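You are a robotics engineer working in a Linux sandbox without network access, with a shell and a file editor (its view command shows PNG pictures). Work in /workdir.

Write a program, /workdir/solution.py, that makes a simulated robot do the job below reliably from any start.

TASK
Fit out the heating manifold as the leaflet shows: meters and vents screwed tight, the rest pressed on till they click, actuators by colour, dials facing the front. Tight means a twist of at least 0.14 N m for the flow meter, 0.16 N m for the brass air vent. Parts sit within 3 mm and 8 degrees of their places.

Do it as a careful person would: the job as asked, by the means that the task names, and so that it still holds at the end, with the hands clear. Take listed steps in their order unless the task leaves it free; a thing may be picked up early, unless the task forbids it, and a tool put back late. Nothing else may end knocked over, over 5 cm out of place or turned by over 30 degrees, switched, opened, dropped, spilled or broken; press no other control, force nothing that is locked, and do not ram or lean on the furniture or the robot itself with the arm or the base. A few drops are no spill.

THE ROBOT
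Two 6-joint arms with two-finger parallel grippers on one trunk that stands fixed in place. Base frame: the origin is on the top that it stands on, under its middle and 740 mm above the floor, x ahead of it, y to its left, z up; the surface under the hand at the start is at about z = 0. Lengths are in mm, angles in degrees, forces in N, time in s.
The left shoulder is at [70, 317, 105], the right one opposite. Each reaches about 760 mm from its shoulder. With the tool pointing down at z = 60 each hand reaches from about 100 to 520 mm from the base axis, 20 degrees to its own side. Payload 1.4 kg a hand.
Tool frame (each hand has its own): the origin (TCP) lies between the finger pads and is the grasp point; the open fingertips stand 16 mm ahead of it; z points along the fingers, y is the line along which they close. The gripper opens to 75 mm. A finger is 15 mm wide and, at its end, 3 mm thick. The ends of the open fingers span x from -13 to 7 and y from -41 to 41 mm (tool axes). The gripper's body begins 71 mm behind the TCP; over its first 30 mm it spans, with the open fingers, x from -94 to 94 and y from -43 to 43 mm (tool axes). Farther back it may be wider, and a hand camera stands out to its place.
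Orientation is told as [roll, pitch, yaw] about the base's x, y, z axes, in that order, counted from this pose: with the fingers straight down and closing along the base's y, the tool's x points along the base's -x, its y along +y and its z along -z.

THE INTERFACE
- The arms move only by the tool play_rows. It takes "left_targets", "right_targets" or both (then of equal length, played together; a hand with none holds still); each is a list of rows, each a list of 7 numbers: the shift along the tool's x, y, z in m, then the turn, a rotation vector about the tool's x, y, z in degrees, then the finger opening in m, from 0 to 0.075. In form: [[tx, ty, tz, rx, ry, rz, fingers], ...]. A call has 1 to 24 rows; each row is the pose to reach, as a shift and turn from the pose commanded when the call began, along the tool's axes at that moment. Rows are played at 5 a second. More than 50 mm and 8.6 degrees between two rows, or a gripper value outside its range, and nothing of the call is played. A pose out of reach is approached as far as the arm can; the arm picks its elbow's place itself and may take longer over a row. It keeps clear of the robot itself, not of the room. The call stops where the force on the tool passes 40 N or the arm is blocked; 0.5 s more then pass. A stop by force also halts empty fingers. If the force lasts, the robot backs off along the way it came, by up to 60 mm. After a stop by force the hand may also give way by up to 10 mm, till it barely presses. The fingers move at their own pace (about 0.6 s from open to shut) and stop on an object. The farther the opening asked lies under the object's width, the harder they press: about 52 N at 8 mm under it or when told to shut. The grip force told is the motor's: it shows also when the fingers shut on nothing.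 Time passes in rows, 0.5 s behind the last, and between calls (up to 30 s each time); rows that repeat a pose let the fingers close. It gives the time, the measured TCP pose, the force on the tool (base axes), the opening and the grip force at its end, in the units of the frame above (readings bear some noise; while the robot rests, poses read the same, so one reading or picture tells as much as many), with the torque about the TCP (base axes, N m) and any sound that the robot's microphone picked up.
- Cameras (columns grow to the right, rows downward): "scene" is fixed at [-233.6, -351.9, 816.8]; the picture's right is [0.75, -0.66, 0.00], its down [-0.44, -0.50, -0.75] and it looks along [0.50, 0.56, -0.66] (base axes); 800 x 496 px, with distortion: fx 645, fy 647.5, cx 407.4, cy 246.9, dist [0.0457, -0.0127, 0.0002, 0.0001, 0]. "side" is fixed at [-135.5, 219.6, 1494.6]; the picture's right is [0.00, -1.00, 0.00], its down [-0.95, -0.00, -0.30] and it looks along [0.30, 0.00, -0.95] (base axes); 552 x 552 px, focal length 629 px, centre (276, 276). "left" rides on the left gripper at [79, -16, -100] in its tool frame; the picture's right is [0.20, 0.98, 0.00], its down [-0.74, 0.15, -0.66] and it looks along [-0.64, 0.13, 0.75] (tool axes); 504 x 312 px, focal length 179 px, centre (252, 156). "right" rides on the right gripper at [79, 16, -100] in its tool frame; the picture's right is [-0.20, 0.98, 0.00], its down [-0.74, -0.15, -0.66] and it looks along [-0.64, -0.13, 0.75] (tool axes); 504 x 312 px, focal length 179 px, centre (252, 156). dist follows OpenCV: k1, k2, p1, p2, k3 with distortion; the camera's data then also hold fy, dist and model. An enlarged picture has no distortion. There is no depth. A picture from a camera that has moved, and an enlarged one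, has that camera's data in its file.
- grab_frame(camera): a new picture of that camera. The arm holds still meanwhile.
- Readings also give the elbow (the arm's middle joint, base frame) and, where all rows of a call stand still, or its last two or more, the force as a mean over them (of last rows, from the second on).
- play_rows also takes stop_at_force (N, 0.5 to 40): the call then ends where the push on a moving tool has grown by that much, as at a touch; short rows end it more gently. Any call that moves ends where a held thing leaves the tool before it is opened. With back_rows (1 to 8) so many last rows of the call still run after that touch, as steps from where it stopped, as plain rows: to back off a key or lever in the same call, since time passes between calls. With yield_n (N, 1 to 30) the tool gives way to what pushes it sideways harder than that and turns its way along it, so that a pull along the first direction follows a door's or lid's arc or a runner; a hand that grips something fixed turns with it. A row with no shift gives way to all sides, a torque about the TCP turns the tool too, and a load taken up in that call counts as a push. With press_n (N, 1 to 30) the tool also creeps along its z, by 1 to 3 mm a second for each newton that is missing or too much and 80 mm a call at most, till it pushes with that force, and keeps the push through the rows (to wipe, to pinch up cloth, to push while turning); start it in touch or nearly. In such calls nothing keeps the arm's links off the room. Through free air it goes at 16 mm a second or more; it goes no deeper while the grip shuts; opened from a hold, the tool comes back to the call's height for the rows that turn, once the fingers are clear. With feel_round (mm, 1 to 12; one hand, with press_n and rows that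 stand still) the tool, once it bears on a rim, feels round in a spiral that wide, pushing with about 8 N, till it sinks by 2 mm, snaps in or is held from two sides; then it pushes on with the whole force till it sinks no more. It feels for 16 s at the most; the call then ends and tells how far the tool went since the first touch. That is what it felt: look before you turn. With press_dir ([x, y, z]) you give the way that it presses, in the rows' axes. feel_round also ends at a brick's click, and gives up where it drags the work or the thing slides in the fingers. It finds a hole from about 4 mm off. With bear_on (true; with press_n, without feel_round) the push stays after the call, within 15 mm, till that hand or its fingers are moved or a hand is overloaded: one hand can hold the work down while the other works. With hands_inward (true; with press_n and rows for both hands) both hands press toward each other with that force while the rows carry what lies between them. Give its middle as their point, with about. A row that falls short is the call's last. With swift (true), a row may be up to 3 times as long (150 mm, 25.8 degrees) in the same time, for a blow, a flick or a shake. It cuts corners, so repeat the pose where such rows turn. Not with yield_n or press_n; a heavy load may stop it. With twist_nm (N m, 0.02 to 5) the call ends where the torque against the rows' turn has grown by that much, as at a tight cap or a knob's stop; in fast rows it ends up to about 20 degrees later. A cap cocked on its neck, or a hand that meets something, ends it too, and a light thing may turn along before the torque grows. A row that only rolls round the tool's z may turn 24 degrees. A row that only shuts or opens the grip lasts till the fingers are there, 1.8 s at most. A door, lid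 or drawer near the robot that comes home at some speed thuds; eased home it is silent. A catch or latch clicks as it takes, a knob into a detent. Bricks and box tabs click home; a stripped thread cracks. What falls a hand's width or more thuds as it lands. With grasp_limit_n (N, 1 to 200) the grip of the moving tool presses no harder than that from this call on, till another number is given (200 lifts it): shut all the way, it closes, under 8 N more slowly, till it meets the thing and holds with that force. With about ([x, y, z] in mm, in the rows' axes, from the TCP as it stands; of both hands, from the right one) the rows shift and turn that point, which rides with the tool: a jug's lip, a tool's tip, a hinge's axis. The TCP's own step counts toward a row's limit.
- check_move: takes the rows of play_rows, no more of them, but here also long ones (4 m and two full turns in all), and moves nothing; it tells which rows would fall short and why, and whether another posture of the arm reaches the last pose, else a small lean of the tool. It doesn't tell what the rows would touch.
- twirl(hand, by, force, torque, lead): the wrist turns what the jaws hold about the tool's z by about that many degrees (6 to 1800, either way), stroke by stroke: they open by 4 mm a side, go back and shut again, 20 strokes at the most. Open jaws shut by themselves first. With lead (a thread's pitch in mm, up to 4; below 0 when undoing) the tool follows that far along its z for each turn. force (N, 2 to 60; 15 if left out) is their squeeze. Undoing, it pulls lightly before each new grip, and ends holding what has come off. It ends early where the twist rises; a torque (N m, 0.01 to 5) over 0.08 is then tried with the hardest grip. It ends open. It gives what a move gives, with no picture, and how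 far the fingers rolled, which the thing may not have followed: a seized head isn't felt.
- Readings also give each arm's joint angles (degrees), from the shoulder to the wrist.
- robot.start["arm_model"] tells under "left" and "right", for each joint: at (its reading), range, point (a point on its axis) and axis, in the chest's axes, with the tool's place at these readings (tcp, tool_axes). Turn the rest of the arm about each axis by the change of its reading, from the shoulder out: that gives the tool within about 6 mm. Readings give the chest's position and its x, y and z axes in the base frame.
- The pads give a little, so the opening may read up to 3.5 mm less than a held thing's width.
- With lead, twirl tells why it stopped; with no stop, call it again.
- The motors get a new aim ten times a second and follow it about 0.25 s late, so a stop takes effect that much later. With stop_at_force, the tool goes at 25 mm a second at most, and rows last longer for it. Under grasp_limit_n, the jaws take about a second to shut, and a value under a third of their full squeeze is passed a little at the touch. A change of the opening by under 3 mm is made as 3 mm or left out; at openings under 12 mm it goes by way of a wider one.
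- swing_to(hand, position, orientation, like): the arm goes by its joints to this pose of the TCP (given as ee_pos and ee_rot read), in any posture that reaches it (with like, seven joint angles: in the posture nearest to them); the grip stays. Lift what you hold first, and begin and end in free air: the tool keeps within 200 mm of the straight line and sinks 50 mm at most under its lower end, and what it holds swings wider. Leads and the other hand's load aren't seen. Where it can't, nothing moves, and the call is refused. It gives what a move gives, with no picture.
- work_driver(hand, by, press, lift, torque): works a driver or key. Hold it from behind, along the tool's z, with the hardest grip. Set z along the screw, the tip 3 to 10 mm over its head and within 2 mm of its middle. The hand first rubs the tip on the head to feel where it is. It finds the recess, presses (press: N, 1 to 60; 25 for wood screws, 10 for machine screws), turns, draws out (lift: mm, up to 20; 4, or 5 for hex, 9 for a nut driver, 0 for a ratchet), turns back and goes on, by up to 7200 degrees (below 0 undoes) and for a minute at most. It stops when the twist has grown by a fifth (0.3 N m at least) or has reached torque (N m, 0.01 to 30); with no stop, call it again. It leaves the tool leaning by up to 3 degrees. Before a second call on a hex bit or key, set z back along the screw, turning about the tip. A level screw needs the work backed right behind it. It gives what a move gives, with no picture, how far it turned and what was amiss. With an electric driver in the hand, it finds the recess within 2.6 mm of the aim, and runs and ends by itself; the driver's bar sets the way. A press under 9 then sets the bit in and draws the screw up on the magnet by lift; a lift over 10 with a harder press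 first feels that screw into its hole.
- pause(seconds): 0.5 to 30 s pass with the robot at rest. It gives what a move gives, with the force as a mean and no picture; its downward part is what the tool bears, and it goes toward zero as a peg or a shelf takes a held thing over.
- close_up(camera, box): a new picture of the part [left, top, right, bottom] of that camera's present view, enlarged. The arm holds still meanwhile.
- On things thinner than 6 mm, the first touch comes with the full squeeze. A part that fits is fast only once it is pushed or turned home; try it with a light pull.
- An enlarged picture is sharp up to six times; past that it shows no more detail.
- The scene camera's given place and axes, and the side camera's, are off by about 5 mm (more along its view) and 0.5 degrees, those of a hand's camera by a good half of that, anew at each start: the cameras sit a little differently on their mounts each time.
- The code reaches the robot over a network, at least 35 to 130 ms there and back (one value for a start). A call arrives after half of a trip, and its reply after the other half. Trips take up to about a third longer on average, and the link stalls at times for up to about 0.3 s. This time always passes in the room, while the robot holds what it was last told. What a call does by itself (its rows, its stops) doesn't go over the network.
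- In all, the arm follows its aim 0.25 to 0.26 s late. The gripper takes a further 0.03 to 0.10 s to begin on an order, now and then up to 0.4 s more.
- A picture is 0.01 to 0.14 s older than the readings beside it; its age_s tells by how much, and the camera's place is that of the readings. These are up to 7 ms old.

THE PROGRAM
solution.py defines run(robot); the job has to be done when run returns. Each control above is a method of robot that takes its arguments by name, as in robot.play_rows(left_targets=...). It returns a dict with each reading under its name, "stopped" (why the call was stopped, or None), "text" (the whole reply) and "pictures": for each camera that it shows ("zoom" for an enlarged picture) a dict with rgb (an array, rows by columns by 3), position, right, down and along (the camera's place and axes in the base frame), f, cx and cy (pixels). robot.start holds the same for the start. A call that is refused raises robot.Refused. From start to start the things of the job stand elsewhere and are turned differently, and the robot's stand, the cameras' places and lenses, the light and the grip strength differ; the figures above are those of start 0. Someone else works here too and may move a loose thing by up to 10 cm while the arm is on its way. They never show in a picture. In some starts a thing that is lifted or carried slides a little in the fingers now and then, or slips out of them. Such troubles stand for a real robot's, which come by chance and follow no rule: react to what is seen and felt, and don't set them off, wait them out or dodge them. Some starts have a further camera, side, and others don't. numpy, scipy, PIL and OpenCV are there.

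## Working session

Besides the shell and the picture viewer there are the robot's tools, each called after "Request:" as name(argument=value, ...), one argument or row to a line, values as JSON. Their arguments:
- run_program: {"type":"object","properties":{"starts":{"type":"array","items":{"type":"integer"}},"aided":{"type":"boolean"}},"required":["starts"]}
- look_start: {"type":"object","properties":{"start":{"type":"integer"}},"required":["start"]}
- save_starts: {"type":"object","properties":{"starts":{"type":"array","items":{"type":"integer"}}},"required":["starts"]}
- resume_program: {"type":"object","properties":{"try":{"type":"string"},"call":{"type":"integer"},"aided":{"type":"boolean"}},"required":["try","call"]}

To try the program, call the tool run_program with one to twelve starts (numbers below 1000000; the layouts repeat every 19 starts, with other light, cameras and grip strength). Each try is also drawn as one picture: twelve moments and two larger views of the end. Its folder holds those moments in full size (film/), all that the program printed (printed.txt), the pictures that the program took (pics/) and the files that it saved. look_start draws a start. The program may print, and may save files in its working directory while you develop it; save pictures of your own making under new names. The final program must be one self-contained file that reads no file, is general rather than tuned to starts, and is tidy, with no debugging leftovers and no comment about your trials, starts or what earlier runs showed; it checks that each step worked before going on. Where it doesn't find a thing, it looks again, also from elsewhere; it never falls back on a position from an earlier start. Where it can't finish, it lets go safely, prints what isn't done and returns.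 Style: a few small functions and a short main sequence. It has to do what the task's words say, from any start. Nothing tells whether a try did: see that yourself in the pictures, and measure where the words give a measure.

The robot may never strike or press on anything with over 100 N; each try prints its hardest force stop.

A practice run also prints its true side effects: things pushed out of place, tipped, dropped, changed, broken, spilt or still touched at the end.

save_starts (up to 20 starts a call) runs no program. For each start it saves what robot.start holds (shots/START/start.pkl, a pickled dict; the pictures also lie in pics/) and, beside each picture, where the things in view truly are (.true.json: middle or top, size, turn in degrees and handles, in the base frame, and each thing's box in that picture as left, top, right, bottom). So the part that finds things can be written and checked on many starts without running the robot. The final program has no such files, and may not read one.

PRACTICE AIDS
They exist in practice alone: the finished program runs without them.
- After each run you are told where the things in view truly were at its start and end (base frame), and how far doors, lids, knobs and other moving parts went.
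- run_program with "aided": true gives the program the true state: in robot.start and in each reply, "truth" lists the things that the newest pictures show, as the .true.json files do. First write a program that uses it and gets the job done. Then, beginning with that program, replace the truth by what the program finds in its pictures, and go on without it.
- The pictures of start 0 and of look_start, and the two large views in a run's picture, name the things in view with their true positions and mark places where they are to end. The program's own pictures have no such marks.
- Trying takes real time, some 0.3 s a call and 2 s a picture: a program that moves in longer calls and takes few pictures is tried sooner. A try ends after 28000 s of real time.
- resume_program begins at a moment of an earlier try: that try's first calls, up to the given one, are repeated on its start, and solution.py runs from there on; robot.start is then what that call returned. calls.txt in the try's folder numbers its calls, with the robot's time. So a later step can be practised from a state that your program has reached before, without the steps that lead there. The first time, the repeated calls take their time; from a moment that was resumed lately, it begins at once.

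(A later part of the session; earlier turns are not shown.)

View /workdir/tmp/scenes0.png

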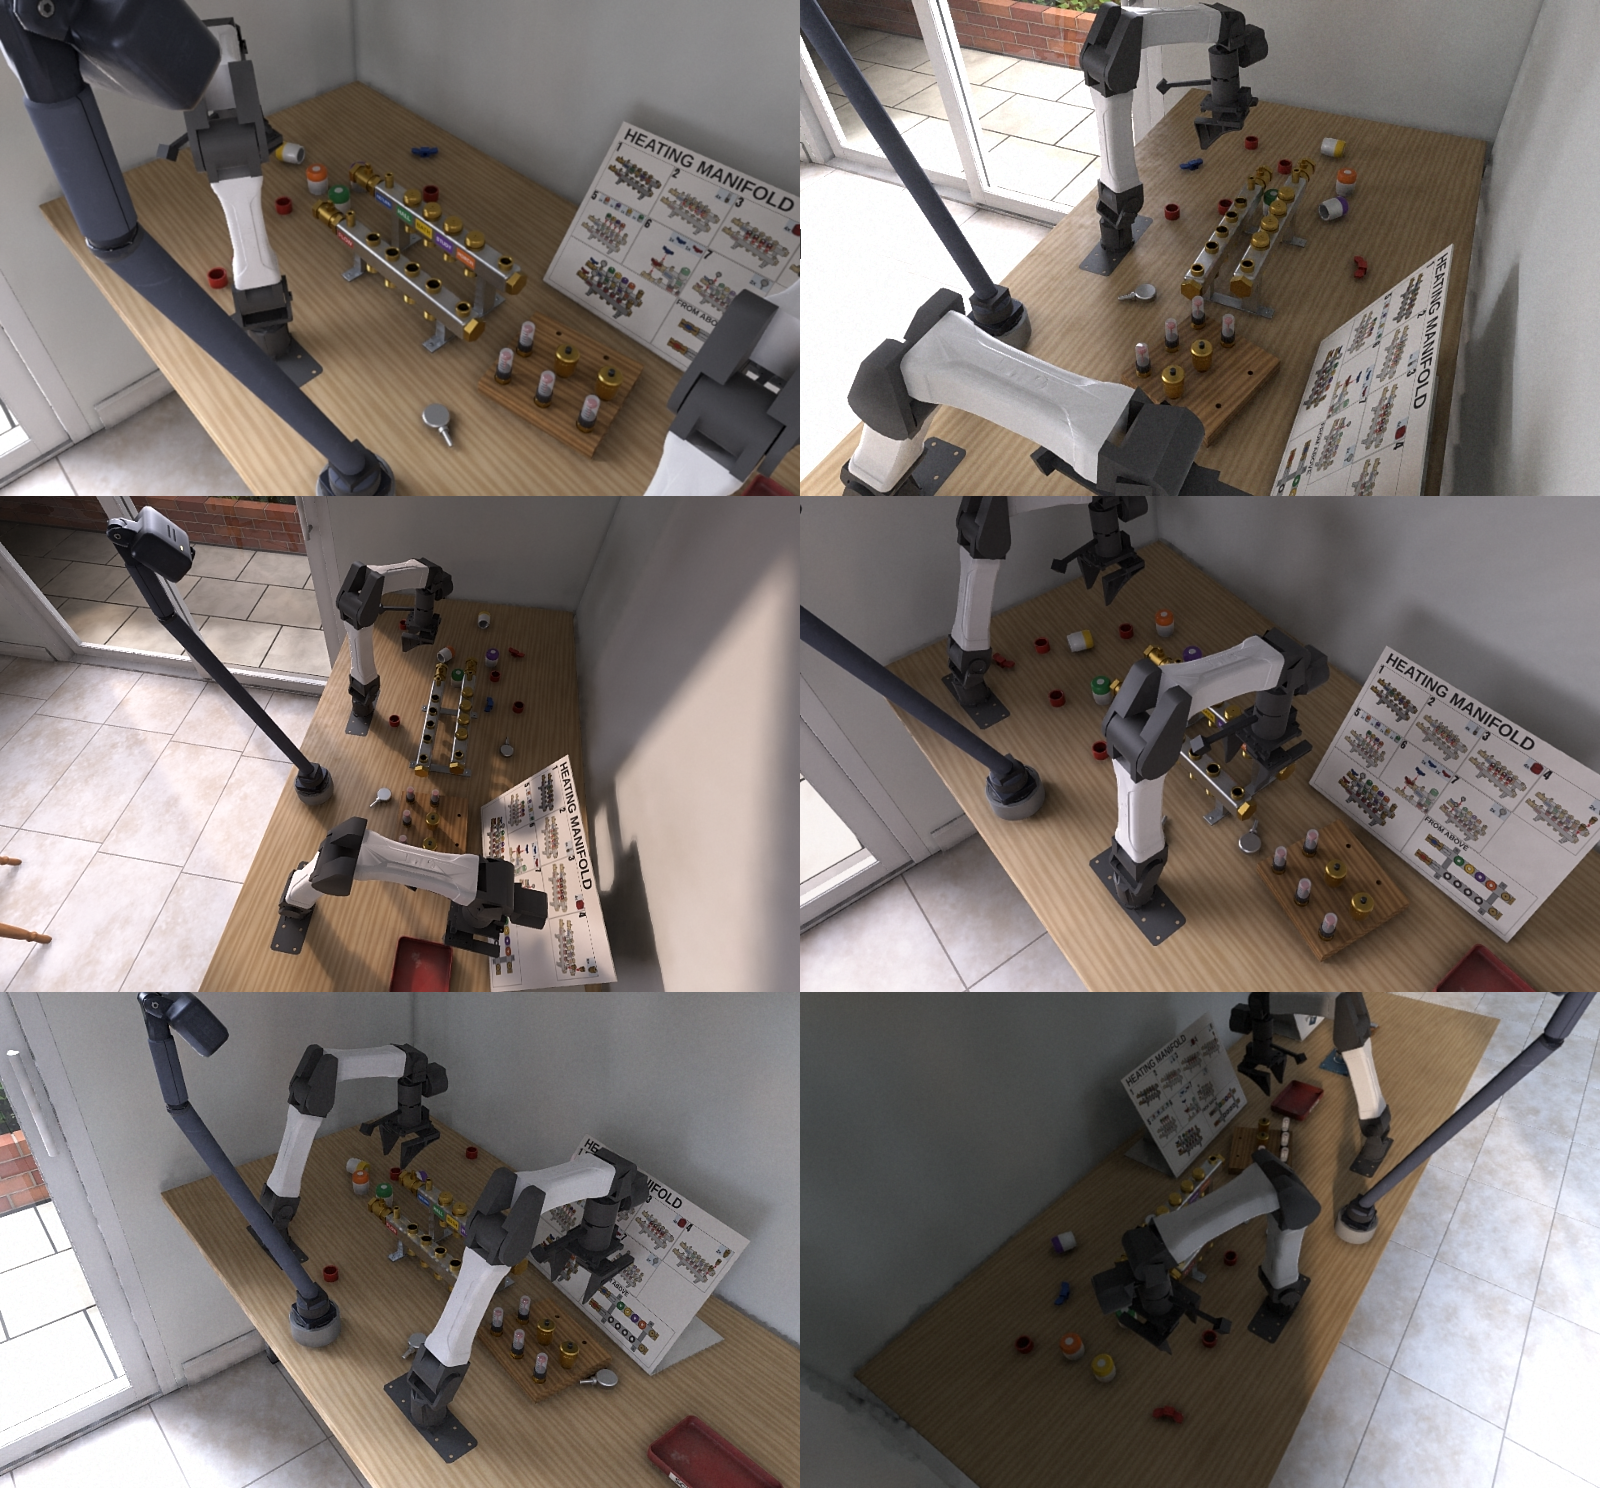

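View /workdir/tmp/scenes1.png

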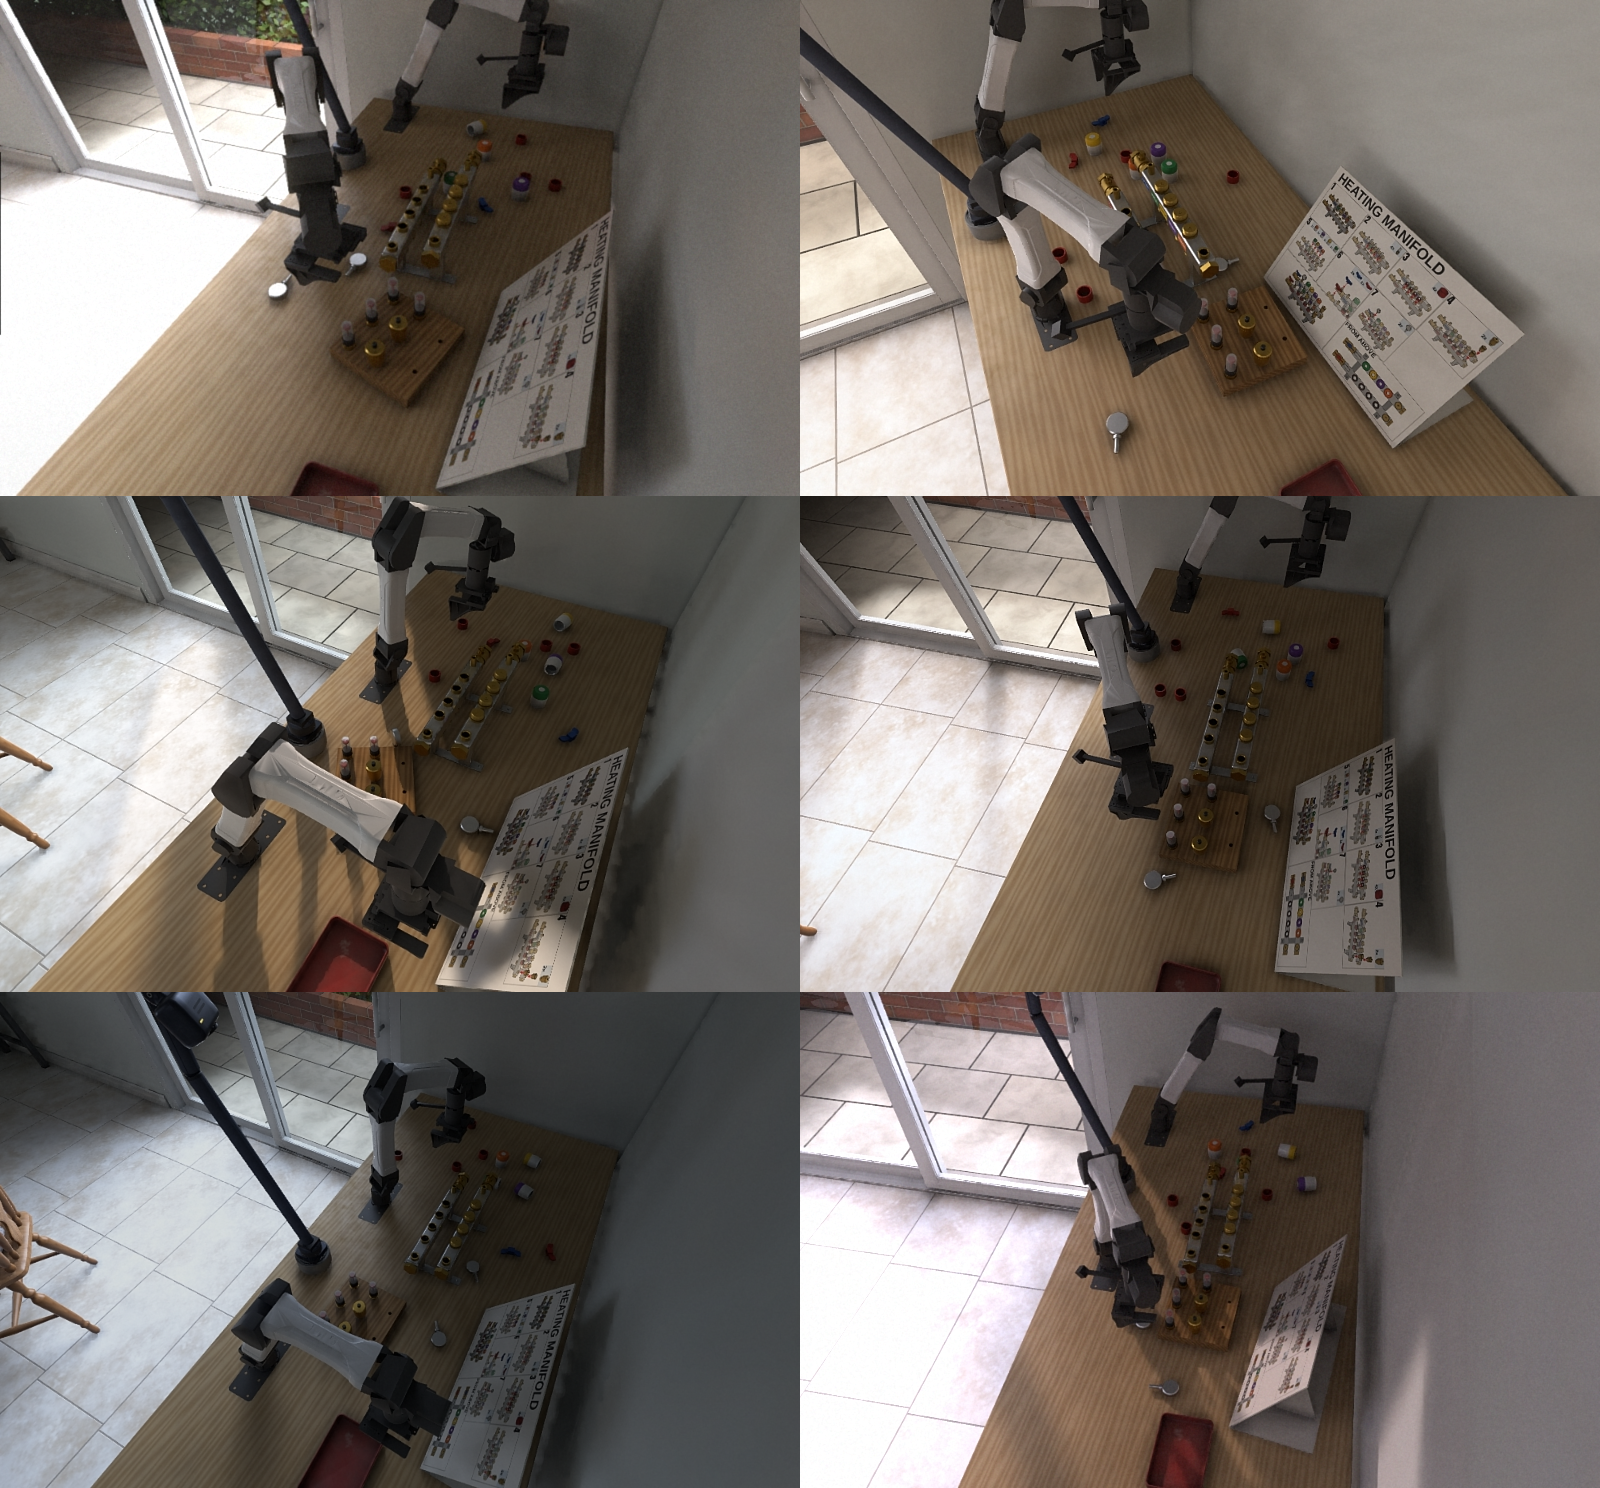

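View /workdir/tmp/scenes2.png

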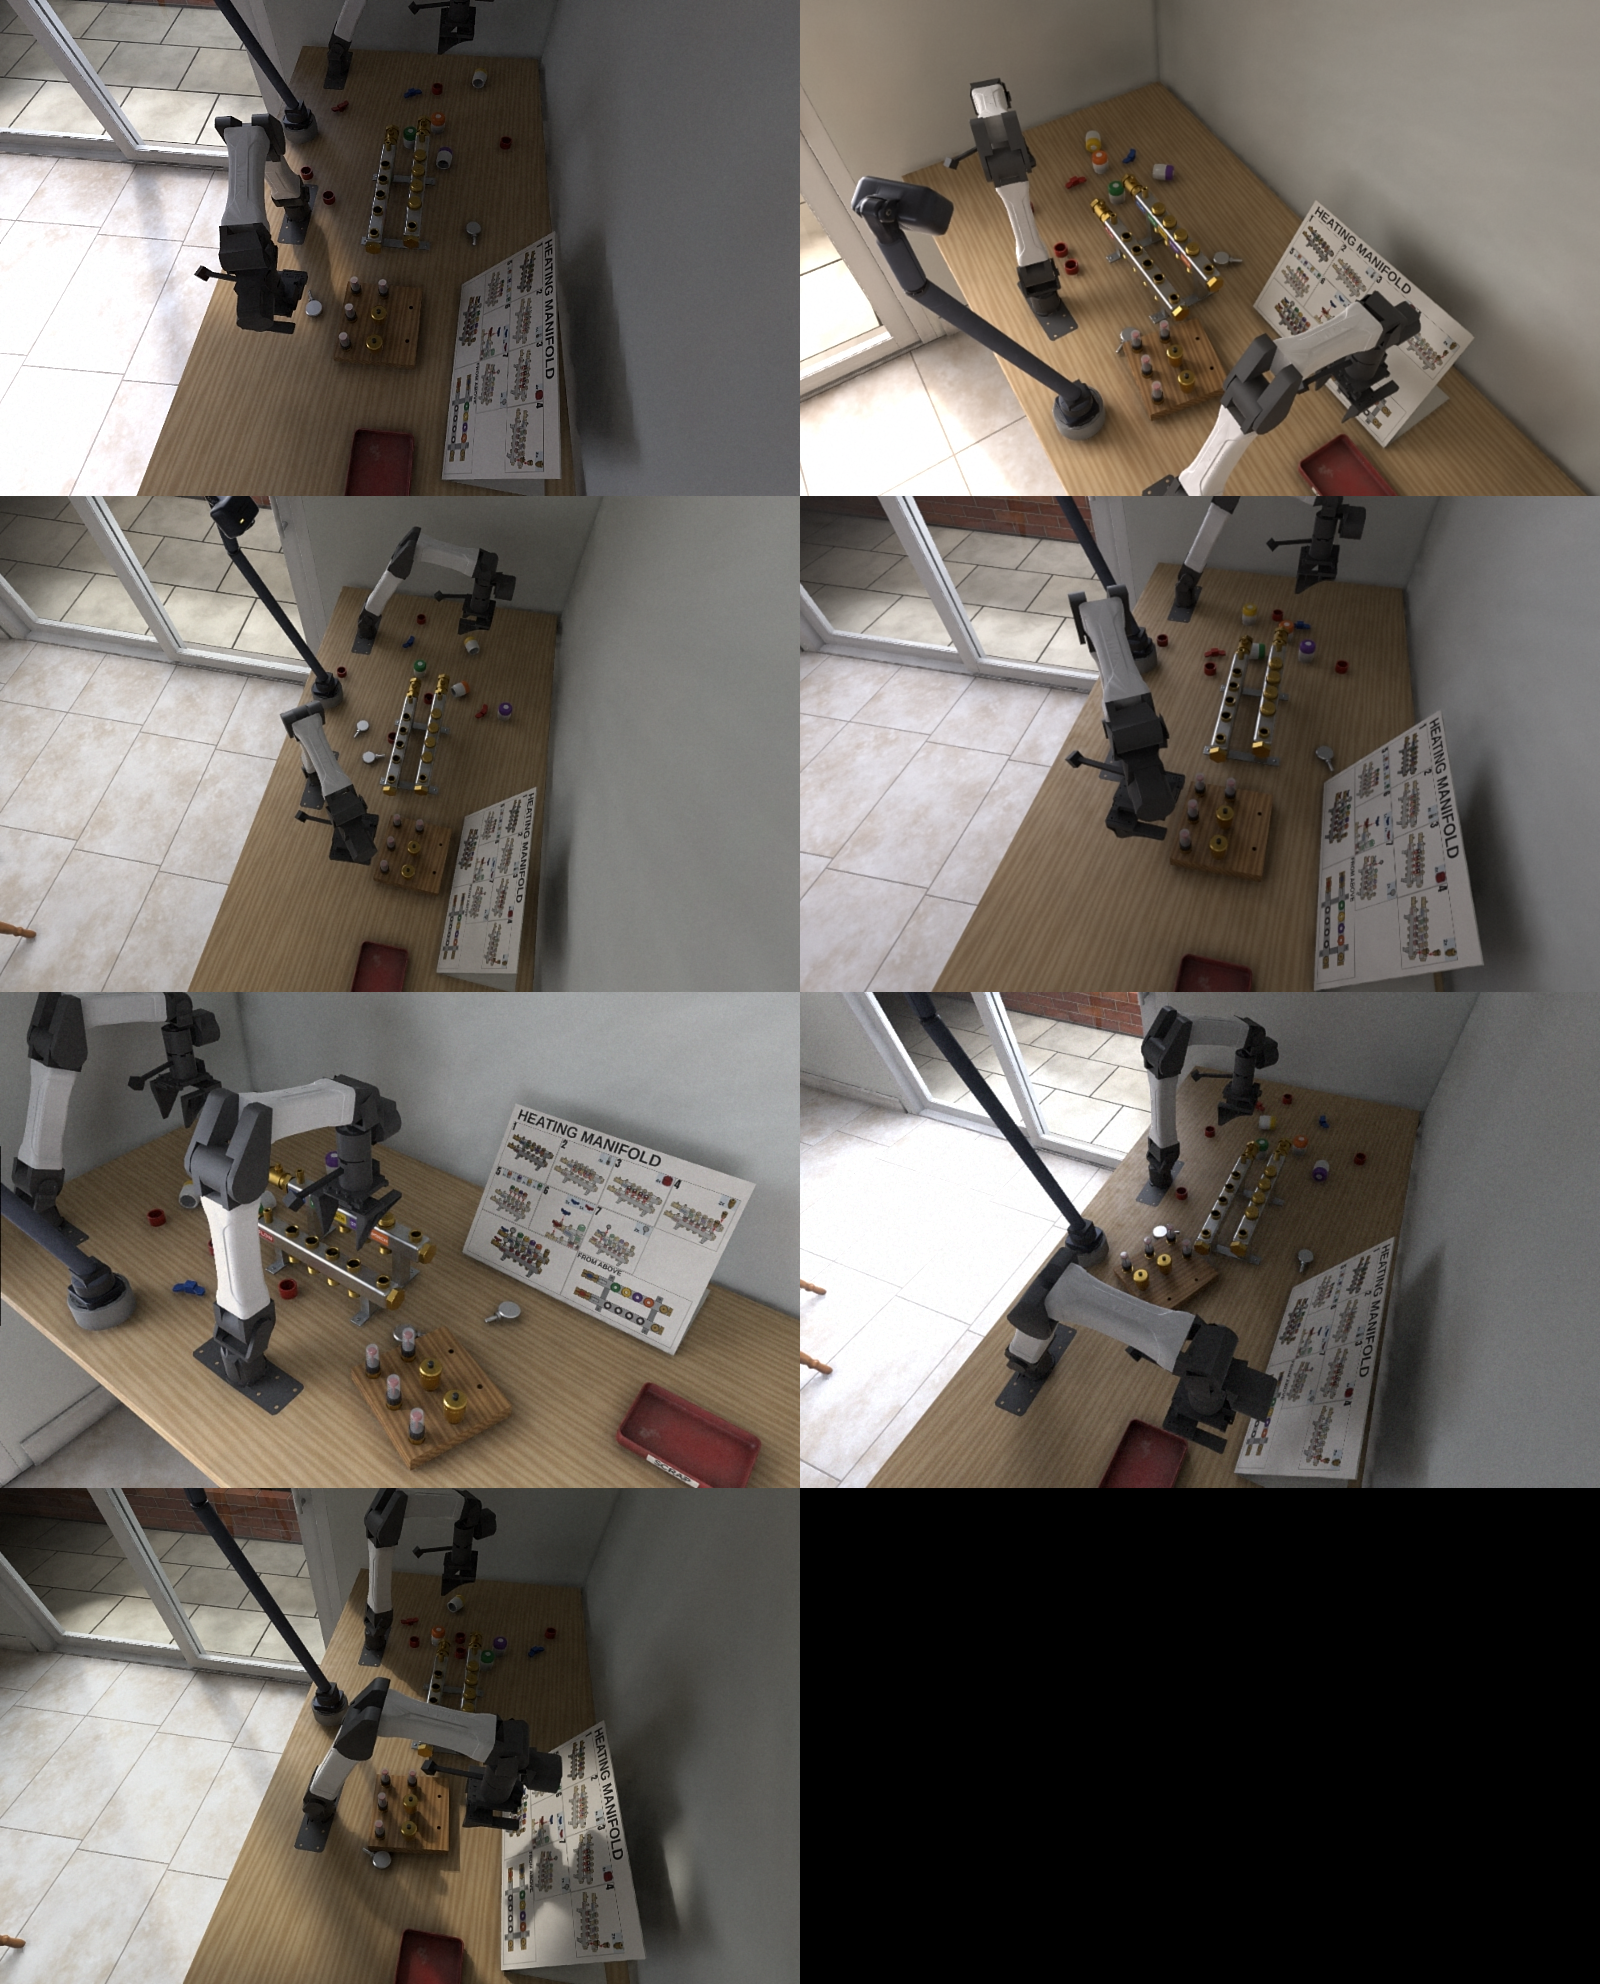

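```bash
cd /workdir; python3 -c "
from PIL import Image
import glob,os,pickle,json
import numpy as np
for part,rng in enumerate([range(0,9),range(9,19)]):
    W=Image.new('RGB',(1800,600*((len(rng)+2)//3)))
    for i,s in enumerate(rng):
        im=Image.open(f'shots/{s}/pics/000_side.png'); print(s,im.size)
        im.thumbnail((600,600))
        W.paste(im,((i%3)*600,(i//3)*600))
    W.save(f'tmp/sides{part}.png')
for s in range(19):
    d=pickle.load(open(f'shots/{s}/start.pkl','rb'))
    print(s,list(d['pictures']),d['left_ee_pos'],d['right_ee_pos'],d['chest position'])
    for c in ('scene','side'):
        p=d['pictures'][c]; print('   ',c,p['rgb'].shape,p['position'],p['along'],p['f'],p.get('dist'))
"
```

```text
0 (552, 552)
1 (552, 552)
2 (552, 552)
3 (552, 552)
4 (552, 552)
5 (552, 552)
6 (552, 552)
7 (552, 552)
8 (552, 552)
9 (552, 552)
10 (552, 552)
11 (552, 552)
12 (552, 552)
13 (552, 552)
14 (552, 552)
15 (552, 552)
16 (552, 552)
17 (552, 552)
18 (552, 552)
0 ['scene', 'right', 'left', 'side'] [160.5, 537.1, 153.3] [396.9, -296.0, 119.3] [-0.2, -0.1, 105.0]
    scene (496, 800, 3) [-233.6 -351.9  816.8] [ 0.4961  0.5641 -0.6601] 645.0 [ 0.0457 -0.0127  0.0002  0.0001  0.    ]
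    side (552, 552, 3) [-135.5  219.6 1494.6] [ 0.3     0.0013 -0.9539] 629.0 None
1 ['scene', 'right', 'left', 'side'] [162.1, 541.6, 142.0] [398.8, -295.2, 119.1] [-0.1, 0.0, 105.0]
    scene (496, 800, 3) [ 606.5 -534.9  800.5] [-0.3024  0.713  -0.6326] 614.7 [ 0.0457 -0.0127  0.0002  0.0001  0.    ]
    side (552, 552, 3) [ -634.  -1685.    961.4] [ 0.4164  0.8401 -0.3477] 758.3 None
2 ['scene', 'right', 'left', 'side'] [159.8, 536.5, 115.0] [398.1, -294.5, 119.6] [0.1, -0.1, 105.0]
    scene (496, 800, 3) [ 365.2 -518.1 1009. ] [-0.1081  0.5788 -0.8083] 416.1 [ 0.0457 -0.0127  0.0002  0.0001  0.    ]
    side (552, 552, 3) [-382.6 -598.5  625.8] [ 0.6018  0.6859 -0.4091] 395.3 None
3 ['scene', 'right', 'left', 'side'] [396.5, 295.6, 118.1] [306.2, -295.1, 124.0] [0.1, 0.0, 105.0]
    scene (496, 800, 3) [-142.1 -746.4  980.1] [ 0.4054  0.4845 -0.7752] 614.5 [ 0.0457 -0.0127  0.0002  0.0001  0.    ]
    side (552, 552, 3) [  130.2 -1177.9   390.1] [ 0.1985  0.9281 -0.315 ] 578.1 None
4 ['scene', 'right', 'left', 'side'] [396.9, 295.4, 116.3] [397.5, -295.6, 122.7] [-0.2, 0.0, 104.9]
    scene (496, 800, 3) [-380.1 -886.2  987.4] [ 0.4562  0.6318 -0.6267] 667.0 [ 0.0457 -0.0127  0.0002  0.0001  0.    ]
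    side (552, 552, 3) [ -614.8 -1437.8   645.1] [ 0.4964  0.8216 -0.2803] 758.3 None
5 ['scene', 'right', 'left', 'side'] [166.5, 538.3, 119.7] [398.0, -295.3, 118.8] [0.2, -0.0, 105.2]
    scene (496, 800, 3) [-82.9 823.3 905.2] [ 0.3315 -0.5156 -0.7901] 446.6 [ 0.0457 -0.0127  0.0002  0.0001  0.    ]
    side (552, 552, 3) [ 391.2 -772.1  418.3] [-0.1595  0.9337 -0.3205] 615.0 None
6 ['scene', 'right', 'left', 'side'] [396.0, 295.2, 118.1] [160.6, -543.3, 123.5] [0.0, 0.1, 105.2]
    scene (496, 800, 3) [  546.8 -1068.5   737. ] [-0.2375  0.7012 -0.6722] 466.7 [ 0.0457 -0.0127  0.0002  0.0001  0.    ]
    side (552, 552, 3) [ -615.  -1635.4   811.2] [ 0.5383  0.7523 -0.3799] 758.3 None
7 ['scene', 'right', 'left', 'side'] [398.2, 295.6, 118.3] [160.1, -543.0, 123.5] [0.0, -0.2, 105.2]
    scene (496, 800, 3) [  89.7 -993.9  898. ] [ 0.2899  0.5881 -0.755 ] 503.2 [ 0.0457 -0.0127  0.0002  0.0001  0.    ]
    side (552, 552, 3) [-1059.  -1803.4  1146.8] [ 0.6242  0.636  -0.4536] 758.3 None
8 ['scene', 'right', 'left', 'side'] [162.7, 541.5, 125.3] [397.3, -294.9, 119.3] [0.2, -0.1, 105.1]
    scene (496, 800, 3) [ 560.7 -537.5  856.1] [-0.3006  0.5756 -0.7605] 447.7 [ 0.0457 -0.0127  0.0002  0.0001  0.    ]
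    side (552, 552, 3) [-442.3 -461.8  621.9] [ 0.7204  0.5504 -0.422 ] 529.5 None
9 ['scene', 'right', 'left', 'side'] [397.0, 295.2, 124.2] [162.6, -541.2, 126.2] [-0.1, 0.1, 105.2]
    scene (496, 800, 3) [ 410.  -918.9  961.9] [-0.1239  0.5404 -0.8322] 431.8 [ 0.0457 -0.0127  0.0002  0.0001  0.    ]
    side (552, 552, 3) [ -917.3 -1362.7   832.9] [ 0.7116  0.584  -0.3906] 758.3 None
10 ['scene', 'right', 'left', 'side'] [157.9, 538.4, 130.1] [399.0, -295.1, 126.3] [0.0, -0.1, 105.0]
    scene (496, 800, 3) [ 531.4 -451.2  983.5] [-0.2642  0.525  -0.809 ] 389.4 [ 0.0457 -0.0127  0.0002  0.0001  0.    ]
    side (552, 552, 3) [-976.6 -993.8  658.7] [ 0.6838  0.6786 -0.2681] 686.8 None
11 ['scene', 'right', 'left', 'side'] [398.4, 295.5, 114.2] [161.1, -543.0, 123.6] [0.1, -0.1, 104.9]
    scene (496, 800, 3) [  518.6 -1429.6  1409.9] [-0.1236  0.6643 -0.7372] 667.0 [ 0.0457 -0.0127  0.0002  0.0001  0.    ]
    side (552, 552, 3) [-1048.4 -1232.8   515.4] [ 0.8035  0.5542 -0.2173] 758.3 None
12 ['scene', 'right', 'left', 'side'] [397.8, 295.0, 124.3] [85.4, -641.4, 126.4] [-0.0, 0.1, 105.0]
    scene (496, 800, 3) [  427.3 -1003.7   982.2] [-0.0544  0.5312 -0.8455] 452.7 [ 0.0457 -0.0127  0.0002  0.0001  0.    ]
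    side (552, 552, 3) [ -494.1 -1828.8   666.6] [ 0.4822  0.8292 -0.2826] 758.3 None
13 ['scene', 'right', 'left', 'side'] [86.1, 640.8, 118.5] [397.5, -295.0, 119.7] [-0.1, 0.0, 104.9]
    scene (496, 800, 3) [-142.6 -671.8 1257.5] [ 0.3643  0.5454 -0.7549] 667.0 [ 0.0457 -0.0127  0.0002  0.0001  0.    ]
    side (552, 552, 3) [  549.3 -1142.4   440.3] [-0.2386  0.943  -0.2322] 758.3 None
14 ['scene', 'right', 'left', 'side'] [397.9, 295.4, 122.3] [198.6, -527.0, 122.4] [0.1, 0.1, 104.9]
    scene (496, 800, 3) [ 468.  -950.3 1374.7] [-0.1035  0.5042 -0.8574] 511.2 [ 0.0457 -0.0127  0.0002  0.0001  0.    ]
    side (552, 552, 3) [-1277.6 -1592.8  1108.6] [ 0.6772  0.6188 -0.3981] 758.3 None
15 ['scene', 'right', 'left', 'side'] [397.1, 295.7, 118.6] [160.1, -543.0, 123.3] [-0.0, -0.0, 105.0]
    scene (496, 800, 3) [ 395.3 -967.4  861.2] [-0.1344  0.6292 -0.7656] 473.9 [ 0.0457 -0.0127  0.0002  0.0001  0.    ]
    side (552, 552, 3) [-3.0000e-01 -1.7250e+02  1.2052e+03] [ 0.2204 -0.0163 -0.9753] 509.2 None
16 ['scene', 'right', 'left', 'side'] [397.8, 295.4, 106.7] [305.6, -296.1, 124.2] [-0.0, -0.1, 105.0]
    scene (496, 800, 3) [-304.2 -906.8  834.1] [ 0.6062  0.4631 -0.6466] 629.7 [ 0.0457 -0.0127  0.0002  0.0001  0.    ]
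    side (552, 552, 3) [  376.7 -1598.5   599.2] [-0.1162  0.9254 -0.3608] 758.3 None
17 ['scene', 'right', 'left', 'side'] [162.3, 541.9, 112.9] [396.7, -295.5, 119.7] [-0.1, 0.1, 105.1]
    scene (496, 800, 3) [ 533.5 -519.8  894.1] [-0.2341  0.583  -0.778 ] 435.0 [ 0.0457 -0.0127  0.0002  0.0001  0.    ]
    side (552, 552, 3) [ -890.3 -1546.   1153.4] [ 0.5016  0.7559 -0.4207] 758.3 None
18 ['scene', 'right', 'left', 'side'] [255.4, 480.0, 125.6] [396.8, -295.0, 119.7] [-0.2, 0.1, 105.1]
    scene (496, 800, 3) [ 355.2 -728.5  922.2] [-0.1017  0.5979 -0.7951] 422.0 [ 0.0457 -0.0127  0.0002  0.0001  0.    ]
    side (552, 552, 3) [ -459.3 -1552.8   568.8] [ 0.4789  0.8448 -0.2386] 758.3 None
```

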